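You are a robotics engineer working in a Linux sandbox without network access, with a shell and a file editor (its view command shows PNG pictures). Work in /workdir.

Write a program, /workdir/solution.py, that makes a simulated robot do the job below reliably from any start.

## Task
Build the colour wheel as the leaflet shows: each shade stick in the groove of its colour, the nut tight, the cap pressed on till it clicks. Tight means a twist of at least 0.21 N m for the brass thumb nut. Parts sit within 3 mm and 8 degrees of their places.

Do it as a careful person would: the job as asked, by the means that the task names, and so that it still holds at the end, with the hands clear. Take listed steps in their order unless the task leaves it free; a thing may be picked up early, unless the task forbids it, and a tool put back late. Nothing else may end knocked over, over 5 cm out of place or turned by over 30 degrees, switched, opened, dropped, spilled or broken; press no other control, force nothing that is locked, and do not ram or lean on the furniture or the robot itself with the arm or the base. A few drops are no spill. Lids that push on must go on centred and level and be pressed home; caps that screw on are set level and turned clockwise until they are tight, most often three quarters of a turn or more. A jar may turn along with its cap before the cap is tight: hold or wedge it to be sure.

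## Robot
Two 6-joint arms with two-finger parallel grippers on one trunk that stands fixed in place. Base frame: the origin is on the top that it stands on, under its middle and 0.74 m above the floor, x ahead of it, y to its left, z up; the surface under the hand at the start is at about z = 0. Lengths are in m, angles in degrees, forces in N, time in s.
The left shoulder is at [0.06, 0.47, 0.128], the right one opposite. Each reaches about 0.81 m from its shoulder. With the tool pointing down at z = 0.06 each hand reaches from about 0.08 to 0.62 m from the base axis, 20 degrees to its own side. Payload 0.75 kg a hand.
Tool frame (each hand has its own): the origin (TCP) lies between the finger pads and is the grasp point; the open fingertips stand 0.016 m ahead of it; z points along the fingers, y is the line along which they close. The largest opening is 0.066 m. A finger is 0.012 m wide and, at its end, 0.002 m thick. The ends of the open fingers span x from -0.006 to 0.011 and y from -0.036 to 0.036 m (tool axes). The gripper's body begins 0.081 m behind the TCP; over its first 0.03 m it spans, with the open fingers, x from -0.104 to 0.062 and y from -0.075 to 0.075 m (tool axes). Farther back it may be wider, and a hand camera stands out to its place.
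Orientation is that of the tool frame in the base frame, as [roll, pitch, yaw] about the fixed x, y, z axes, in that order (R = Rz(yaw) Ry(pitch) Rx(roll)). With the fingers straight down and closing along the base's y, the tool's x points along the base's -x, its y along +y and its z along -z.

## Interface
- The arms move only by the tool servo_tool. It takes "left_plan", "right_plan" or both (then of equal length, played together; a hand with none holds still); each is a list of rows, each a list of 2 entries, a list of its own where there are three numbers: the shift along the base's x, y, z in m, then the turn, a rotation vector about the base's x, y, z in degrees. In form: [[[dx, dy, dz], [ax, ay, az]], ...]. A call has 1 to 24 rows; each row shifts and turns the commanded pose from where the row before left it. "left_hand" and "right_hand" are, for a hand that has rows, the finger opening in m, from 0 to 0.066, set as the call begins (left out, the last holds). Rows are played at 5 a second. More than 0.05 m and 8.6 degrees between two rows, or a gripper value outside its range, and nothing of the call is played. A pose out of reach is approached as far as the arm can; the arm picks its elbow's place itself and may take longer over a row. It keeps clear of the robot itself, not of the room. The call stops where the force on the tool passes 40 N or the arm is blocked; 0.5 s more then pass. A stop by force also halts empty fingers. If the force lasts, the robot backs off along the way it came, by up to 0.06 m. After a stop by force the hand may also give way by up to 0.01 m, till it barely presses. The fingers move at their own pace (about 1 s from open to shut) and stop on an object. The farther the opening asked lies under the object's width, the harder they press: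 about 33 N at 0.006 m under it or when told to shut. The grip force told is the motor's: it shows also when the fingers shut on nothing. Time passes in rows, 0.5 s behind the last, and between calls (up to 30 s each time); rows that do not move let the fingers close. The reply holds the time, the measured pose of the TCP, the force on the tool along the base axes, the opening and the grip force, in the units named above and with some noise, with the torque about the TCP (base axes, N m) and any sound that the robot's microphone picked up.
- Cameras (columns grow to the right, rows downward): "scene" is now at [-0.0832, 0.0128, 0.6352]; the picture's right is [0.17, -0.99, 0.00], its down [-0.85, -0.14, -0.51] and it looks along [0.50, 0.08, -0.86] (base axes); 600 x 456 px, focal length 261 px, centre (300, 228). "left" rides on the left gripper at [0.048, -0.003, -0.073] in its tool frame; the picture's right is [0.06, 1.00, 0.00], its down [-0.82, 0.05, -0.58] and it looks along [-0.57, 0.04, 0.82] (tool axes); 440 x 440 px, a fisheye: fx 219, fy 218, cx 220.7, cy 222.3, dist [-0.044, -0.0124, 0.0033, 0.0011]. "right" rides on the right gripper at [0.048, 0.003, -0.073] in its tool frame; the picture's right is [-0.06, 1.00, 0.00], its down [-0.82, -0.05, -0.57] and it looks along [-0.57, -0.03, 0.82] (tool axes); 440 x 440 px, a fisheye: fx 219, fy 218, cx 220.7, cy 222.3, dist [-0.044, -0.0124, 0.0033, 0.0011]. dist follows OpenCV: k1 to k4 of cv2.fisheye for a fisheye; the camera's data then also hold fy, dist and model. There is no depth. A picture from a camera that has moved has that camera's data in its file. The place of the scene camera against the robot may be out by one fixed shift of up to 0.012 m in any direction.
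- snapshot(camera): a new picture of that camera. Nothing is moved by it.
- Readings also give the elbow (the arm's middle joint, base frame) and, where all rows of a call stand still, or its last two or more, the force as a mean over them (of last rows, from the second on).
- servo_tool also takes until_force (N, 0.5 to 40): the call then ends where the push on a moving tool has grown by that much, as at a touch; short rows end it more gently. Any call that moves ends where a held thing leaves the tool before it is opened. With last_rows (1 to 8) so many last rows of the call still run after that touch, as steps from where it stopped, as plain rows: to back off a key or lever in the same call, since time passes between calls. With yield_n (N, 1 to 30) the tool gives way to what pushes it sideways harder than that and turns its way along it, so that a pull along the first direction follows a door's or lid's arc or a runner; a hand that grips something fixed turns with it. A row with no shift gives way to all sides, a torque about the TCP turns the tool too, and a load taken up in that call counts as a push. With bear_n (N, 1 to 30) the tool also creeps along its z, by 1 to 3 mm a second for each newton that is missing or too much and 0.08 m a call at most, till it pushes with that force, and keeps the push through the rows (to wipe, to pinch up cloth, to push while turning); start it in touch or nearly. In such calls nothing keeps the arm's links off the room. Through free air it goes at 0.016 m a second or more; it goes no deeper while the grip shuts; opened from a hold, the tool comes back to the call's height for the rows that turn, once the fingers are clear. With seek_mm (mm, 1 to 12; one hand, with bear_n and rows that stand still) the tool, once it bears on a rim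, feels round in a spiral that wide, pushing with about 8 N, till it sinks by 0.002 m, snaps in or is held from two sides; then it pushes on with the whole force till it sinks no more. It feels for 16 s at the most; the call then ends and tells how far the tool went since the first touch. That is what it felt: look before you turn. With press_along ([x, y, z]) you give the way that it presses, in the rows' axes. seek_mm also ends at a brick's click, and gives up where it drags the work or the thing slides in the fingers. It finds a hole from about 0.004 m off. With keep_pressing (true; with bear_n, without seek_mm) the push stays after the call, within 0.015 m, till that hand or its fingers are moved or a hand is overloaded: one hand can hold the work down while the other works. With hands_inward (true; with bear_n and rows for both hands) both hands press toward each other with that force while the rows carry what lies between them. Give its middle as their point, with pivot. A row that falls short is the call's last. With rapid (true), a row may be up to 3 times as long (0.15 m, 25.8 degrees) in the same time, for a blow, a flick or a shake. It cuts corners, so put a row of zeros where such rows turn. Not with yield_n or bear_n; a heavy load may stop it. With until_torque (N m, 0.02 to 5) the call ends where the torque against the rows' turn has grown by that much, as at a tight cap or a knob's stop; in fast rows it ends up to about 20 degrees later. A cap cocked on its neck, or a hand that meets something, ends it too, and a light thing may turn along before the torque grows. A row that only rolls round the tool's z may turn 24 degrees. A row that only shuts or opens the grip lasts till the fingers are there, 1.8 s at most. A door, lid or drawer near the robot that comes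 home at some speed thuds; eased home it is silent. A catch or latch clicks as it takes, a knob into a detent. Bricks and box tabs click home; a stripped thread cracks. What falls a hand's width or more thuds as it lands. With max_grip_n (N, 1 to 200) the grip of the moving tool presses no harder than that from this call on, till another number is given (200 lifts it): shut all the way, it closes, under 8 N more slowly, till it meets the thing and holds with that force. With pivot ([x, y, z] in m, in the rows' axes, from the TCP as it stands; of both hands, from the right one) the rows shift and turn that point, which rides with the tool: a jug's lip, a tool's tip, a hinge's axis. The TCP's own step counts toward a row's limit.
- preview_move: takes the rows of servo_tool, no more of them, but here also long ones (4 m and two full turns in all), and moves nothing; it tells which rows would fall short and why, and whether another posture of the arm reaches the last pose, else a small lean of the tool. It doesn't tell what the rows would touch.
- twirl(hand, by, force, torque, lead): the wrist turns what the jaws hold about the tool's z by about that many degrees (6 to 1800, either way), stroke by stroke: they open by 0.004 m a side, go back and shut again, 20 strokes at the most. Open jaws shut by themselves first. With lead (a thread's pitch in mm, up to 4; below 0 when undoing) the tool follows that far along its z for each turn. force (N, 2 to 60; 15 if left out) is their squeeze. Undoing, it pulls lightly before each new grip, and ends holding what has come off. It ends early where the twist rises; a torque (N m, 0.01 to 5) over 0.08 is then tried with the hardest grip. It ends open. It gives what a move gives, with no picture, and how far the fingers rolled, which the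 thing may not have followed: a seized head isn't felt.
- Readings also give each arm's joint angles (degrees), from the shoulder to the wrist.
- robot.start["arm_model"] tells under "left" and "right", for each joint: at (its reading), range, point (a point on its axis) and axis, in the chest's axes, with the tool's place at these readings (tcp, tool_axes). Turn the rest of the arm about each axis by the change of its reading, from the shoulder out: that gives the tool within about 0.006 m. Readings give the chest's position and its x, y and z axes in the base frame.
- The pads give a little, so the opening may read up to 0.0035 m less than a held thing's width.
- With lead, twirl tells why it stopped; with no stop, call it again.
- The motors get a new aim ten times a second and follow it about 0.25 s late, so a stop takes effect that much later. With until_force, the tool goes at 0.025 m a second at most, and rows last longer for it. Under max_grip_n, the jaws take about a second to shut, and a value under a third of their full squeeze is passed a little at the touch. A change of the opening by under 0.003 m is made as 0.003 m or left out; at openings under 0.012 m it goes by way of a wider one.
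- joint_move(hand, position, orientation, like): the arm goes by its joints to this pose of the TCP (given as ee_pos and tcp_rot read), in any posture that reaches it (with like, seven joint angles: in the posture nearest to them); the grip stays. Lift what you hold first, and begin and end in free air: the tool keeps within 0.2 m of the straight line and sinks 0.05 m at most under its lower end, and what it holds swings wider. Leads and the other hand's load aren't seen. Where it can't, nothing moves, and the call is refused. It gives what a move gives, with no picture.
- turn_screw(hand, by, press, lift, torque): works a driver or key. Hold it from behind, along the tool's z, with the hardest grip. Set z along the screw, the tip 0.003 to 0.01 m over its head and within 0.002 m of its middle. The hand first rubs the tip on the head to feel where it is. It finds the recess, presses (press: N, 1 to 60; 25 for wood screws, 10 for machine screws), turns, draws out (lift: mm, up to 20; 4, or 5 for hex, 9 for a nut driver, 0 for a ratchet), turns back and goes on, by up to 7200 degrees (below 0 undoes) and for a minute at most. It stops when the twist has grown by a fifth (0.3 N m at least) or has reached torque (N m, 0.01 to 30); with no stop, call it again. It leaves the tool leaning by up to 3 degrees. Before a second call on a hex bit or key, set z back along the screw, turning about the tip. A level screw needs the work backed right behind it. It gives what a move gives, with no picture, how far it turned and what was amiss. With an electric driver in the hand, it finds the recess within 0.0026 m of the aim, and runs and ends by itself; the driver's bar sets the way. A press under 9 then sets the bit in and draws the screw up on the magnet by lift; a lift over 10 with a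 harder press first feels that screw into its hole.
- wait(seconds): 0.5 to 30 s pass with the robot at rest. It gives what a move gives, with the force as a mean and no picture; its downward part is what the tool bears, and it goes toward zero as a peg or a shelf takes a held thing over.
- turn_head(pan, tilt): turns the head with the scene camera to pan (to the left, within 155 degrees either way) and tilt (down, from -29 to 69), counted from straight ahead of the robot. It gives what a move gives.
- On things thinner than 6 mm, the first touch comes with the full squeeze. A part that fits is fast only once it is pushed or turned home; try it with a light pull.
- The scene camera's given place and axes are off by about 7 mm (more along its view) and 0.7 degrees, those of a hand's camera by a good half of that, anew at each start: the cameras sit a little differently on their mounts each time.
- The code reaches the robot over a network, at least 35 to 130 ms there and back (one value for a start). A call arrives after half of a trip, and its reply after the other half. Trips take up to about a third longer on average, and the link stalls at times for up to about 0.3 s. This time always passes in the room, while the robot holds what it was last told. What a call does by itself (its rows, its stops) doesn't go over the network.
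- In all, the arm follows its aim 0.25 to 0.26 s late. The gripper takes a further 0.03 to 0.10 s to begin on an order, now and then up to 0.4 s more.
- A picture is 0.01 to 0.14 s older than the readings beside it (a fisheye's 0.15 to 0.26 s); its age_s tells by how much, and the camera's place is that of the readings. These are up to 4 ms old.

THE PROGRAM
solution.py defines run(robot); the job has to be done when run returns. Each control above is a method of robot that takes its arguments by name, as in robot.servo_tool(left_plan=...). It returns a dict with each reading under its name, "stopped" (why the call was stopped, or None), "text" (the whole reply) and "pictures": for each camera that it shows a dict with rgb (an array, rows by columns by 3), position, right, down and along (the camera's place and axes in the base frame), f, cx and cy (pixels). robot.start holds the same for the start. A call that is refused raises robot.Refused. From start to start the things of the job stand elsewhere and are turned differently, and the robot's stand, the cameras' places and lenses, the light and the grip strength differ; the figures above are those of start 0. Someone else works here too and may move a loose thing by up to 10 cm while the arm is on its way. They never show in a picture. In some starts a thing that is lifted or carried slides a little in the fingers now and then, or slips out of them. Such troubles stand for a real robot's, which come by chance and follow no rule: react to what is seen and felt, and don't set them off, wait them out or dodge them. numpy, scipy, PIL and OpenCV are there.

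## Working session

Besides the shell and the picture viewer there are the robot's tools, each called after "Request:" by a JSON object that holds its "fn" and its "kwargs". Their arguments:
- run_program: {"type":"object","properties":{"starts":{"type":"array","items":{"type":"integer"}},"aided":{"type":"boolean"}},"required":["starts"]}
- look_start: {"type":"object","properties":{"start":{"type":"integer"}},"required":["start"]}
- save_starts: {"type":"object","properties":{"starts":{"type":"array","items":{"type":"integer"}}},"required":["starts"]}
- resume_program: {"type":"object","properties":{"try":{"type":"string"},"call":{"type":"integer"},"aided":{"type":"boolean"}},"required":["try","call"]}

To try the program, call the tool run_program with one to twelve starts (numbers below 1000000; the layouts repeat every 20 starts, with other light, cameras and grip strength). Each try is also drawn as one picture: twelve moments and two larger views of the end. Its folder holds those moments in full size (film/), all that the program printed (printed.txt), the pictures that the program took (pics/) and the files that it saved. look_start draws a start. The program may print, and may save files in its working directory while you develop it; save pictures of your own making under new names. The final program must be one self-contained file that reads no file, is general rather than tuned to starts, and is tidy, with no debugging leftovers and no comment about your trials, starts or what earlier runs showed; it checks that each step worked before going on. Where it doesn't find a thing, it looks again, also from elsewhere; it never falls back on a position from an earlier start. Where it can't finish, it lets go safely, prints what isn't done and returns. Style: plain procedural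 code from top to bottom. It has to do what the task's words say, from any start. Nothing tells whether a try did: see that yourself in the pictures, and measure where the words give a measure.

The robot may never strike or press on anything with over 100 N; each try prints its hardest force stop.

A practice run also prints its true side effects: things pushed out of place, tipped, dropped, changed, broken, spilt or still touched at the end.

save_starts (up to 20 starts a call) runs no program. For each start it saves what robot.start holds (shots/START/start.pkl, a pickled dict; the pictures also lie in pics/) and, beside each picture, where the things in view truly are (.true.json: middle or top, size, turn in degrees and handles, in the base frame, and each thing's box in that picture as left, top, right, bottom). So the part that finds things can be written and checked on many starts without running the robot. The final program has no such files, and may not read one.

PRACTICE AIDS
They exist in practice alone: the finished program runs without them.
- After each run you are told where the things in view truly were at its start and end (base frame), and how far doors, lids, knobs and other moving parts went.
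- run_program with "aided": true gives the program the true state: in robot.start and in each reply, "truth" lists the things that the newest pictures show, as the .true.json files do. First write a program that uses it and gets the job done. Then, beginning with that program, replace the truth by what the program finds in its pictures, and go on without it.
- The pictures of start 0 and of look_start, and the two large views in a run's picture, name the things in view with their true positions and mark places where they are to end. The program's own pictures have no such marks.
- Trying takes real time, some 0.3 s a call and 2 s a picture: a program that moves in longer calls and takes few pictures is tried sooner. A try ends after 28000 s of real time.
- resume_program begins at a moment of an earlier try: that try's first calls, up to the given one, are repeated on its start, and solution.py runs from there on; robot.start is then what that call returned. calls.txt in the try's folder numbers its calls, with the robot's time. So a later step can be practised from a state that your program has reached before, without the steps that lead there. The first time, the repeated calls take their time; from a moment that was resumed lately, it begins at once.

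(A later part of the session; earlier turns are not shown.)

View /tmp/s1.png

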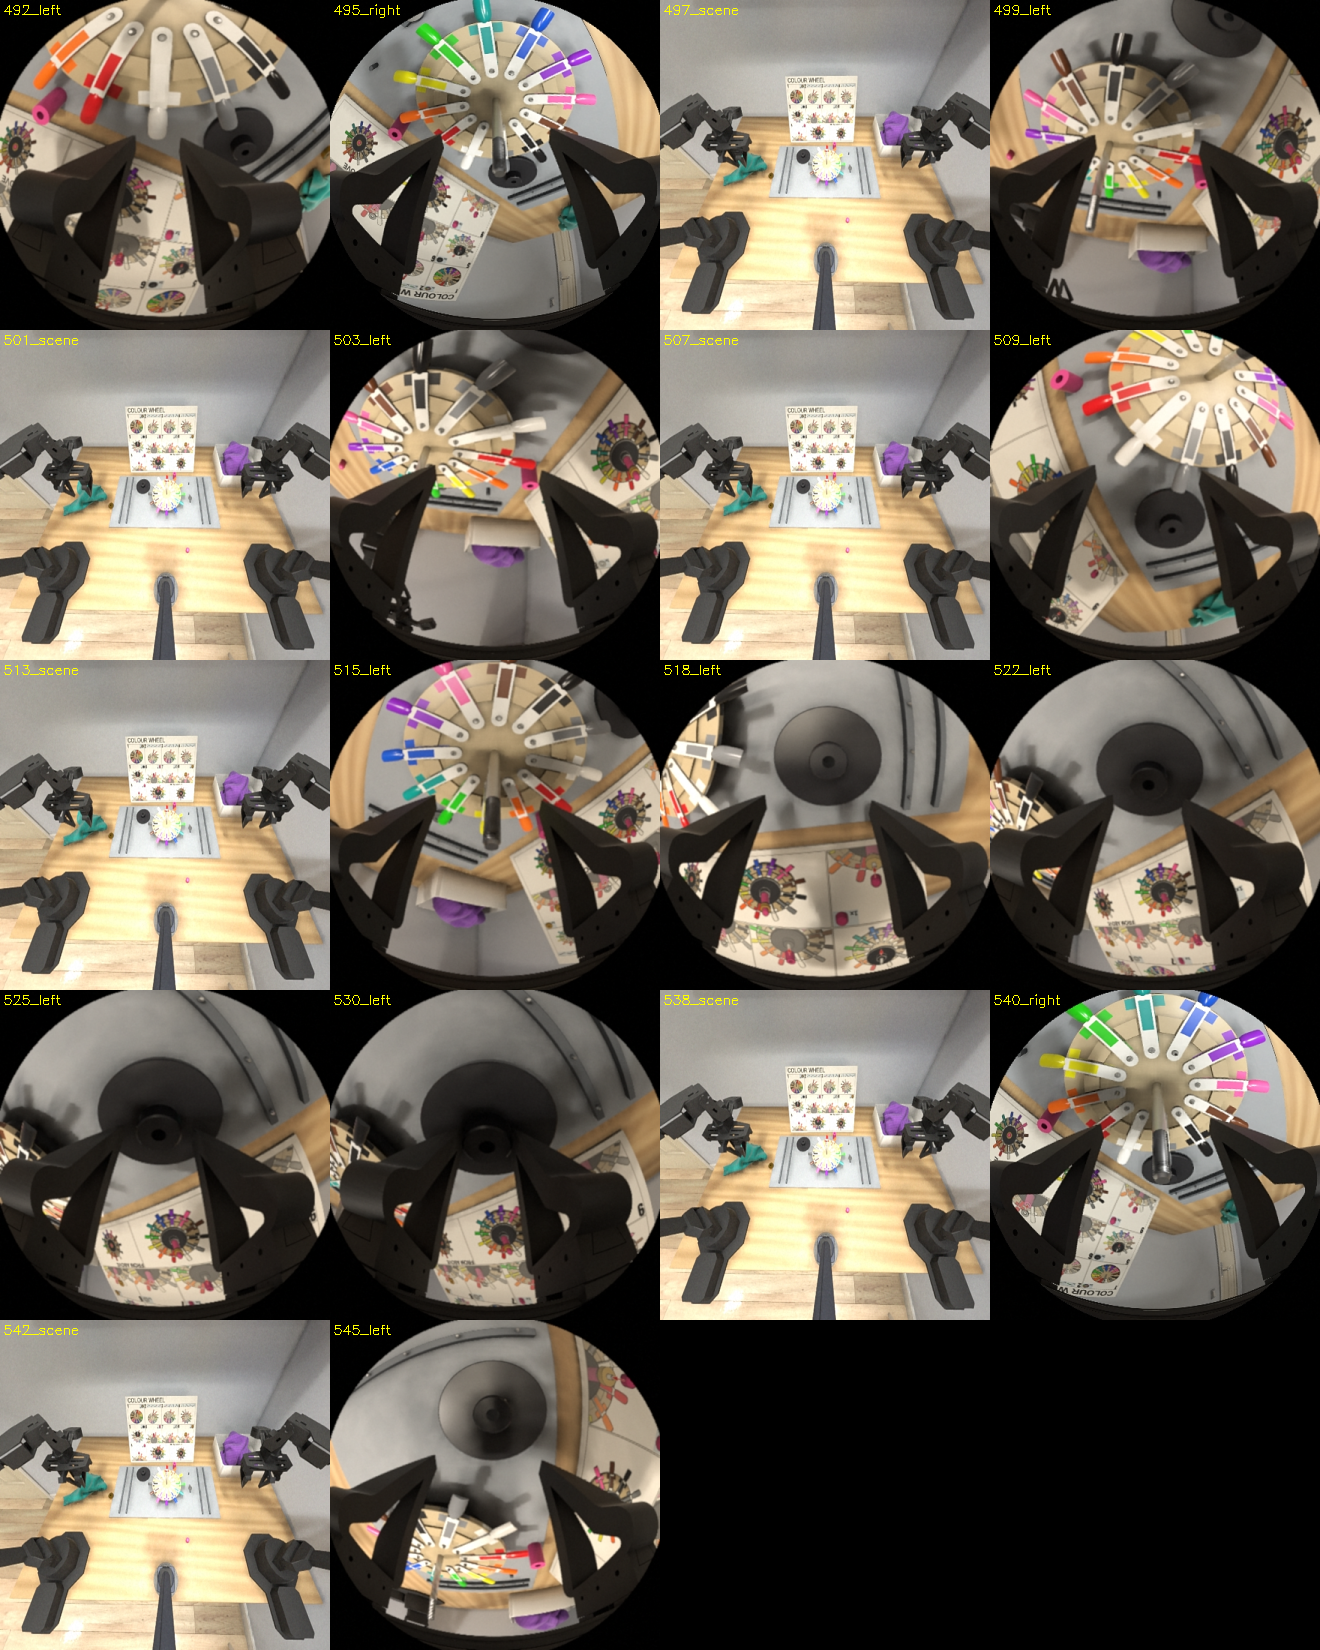

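View /tmp/s2.png

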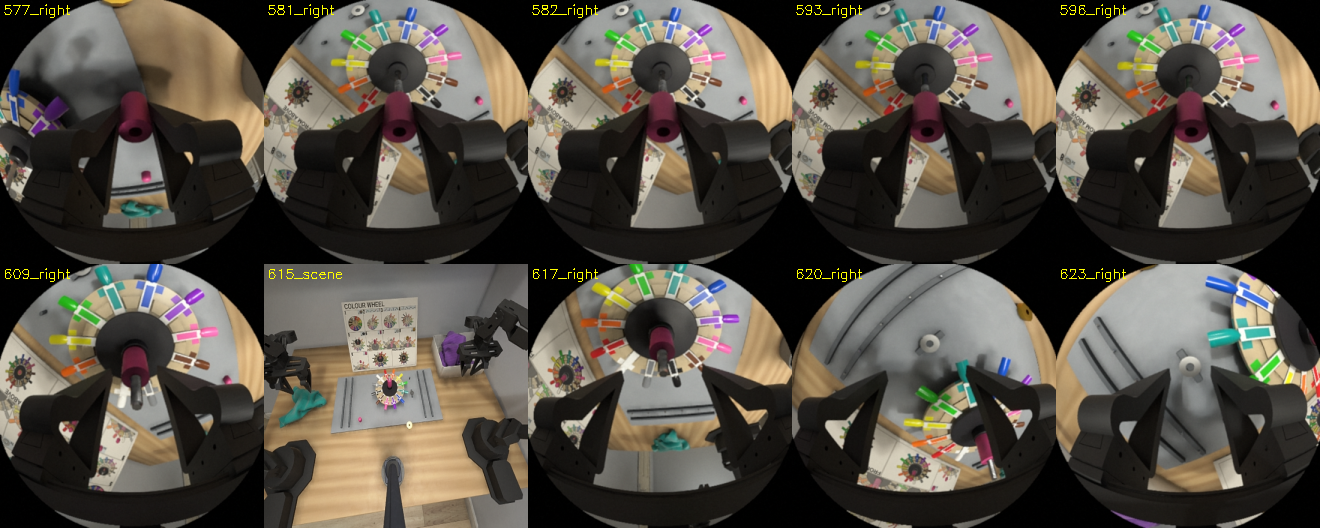

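View /tmp/s3.png

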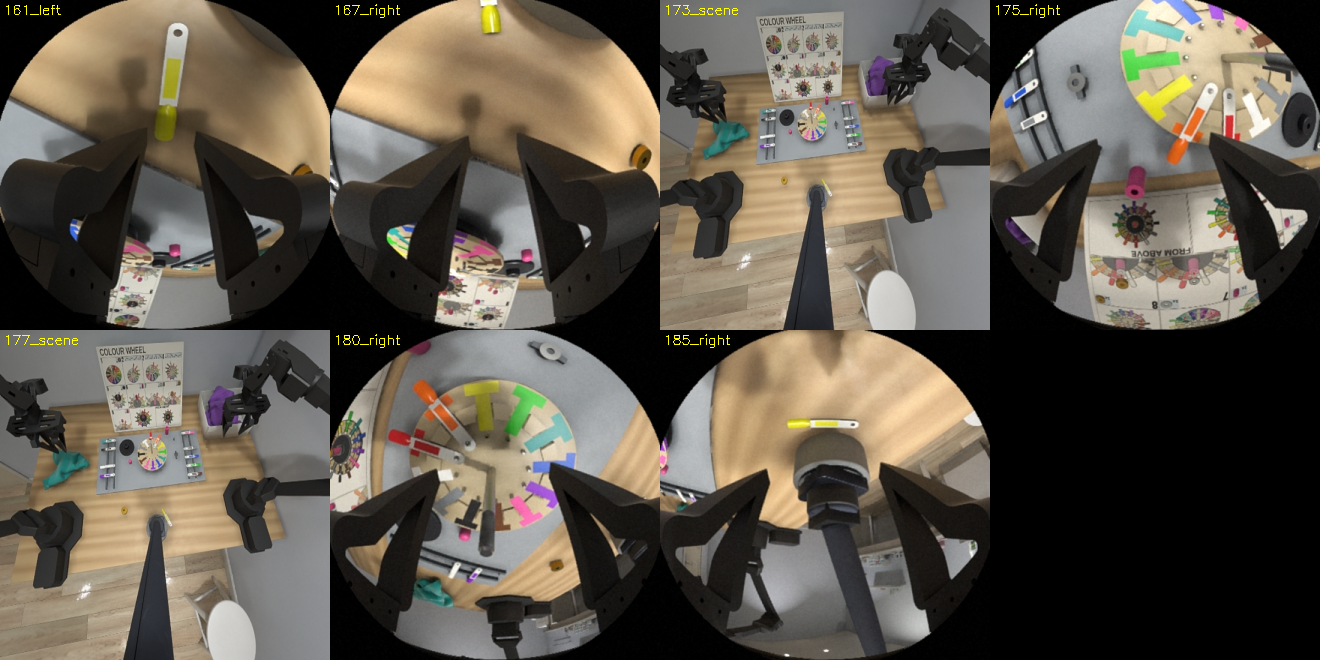

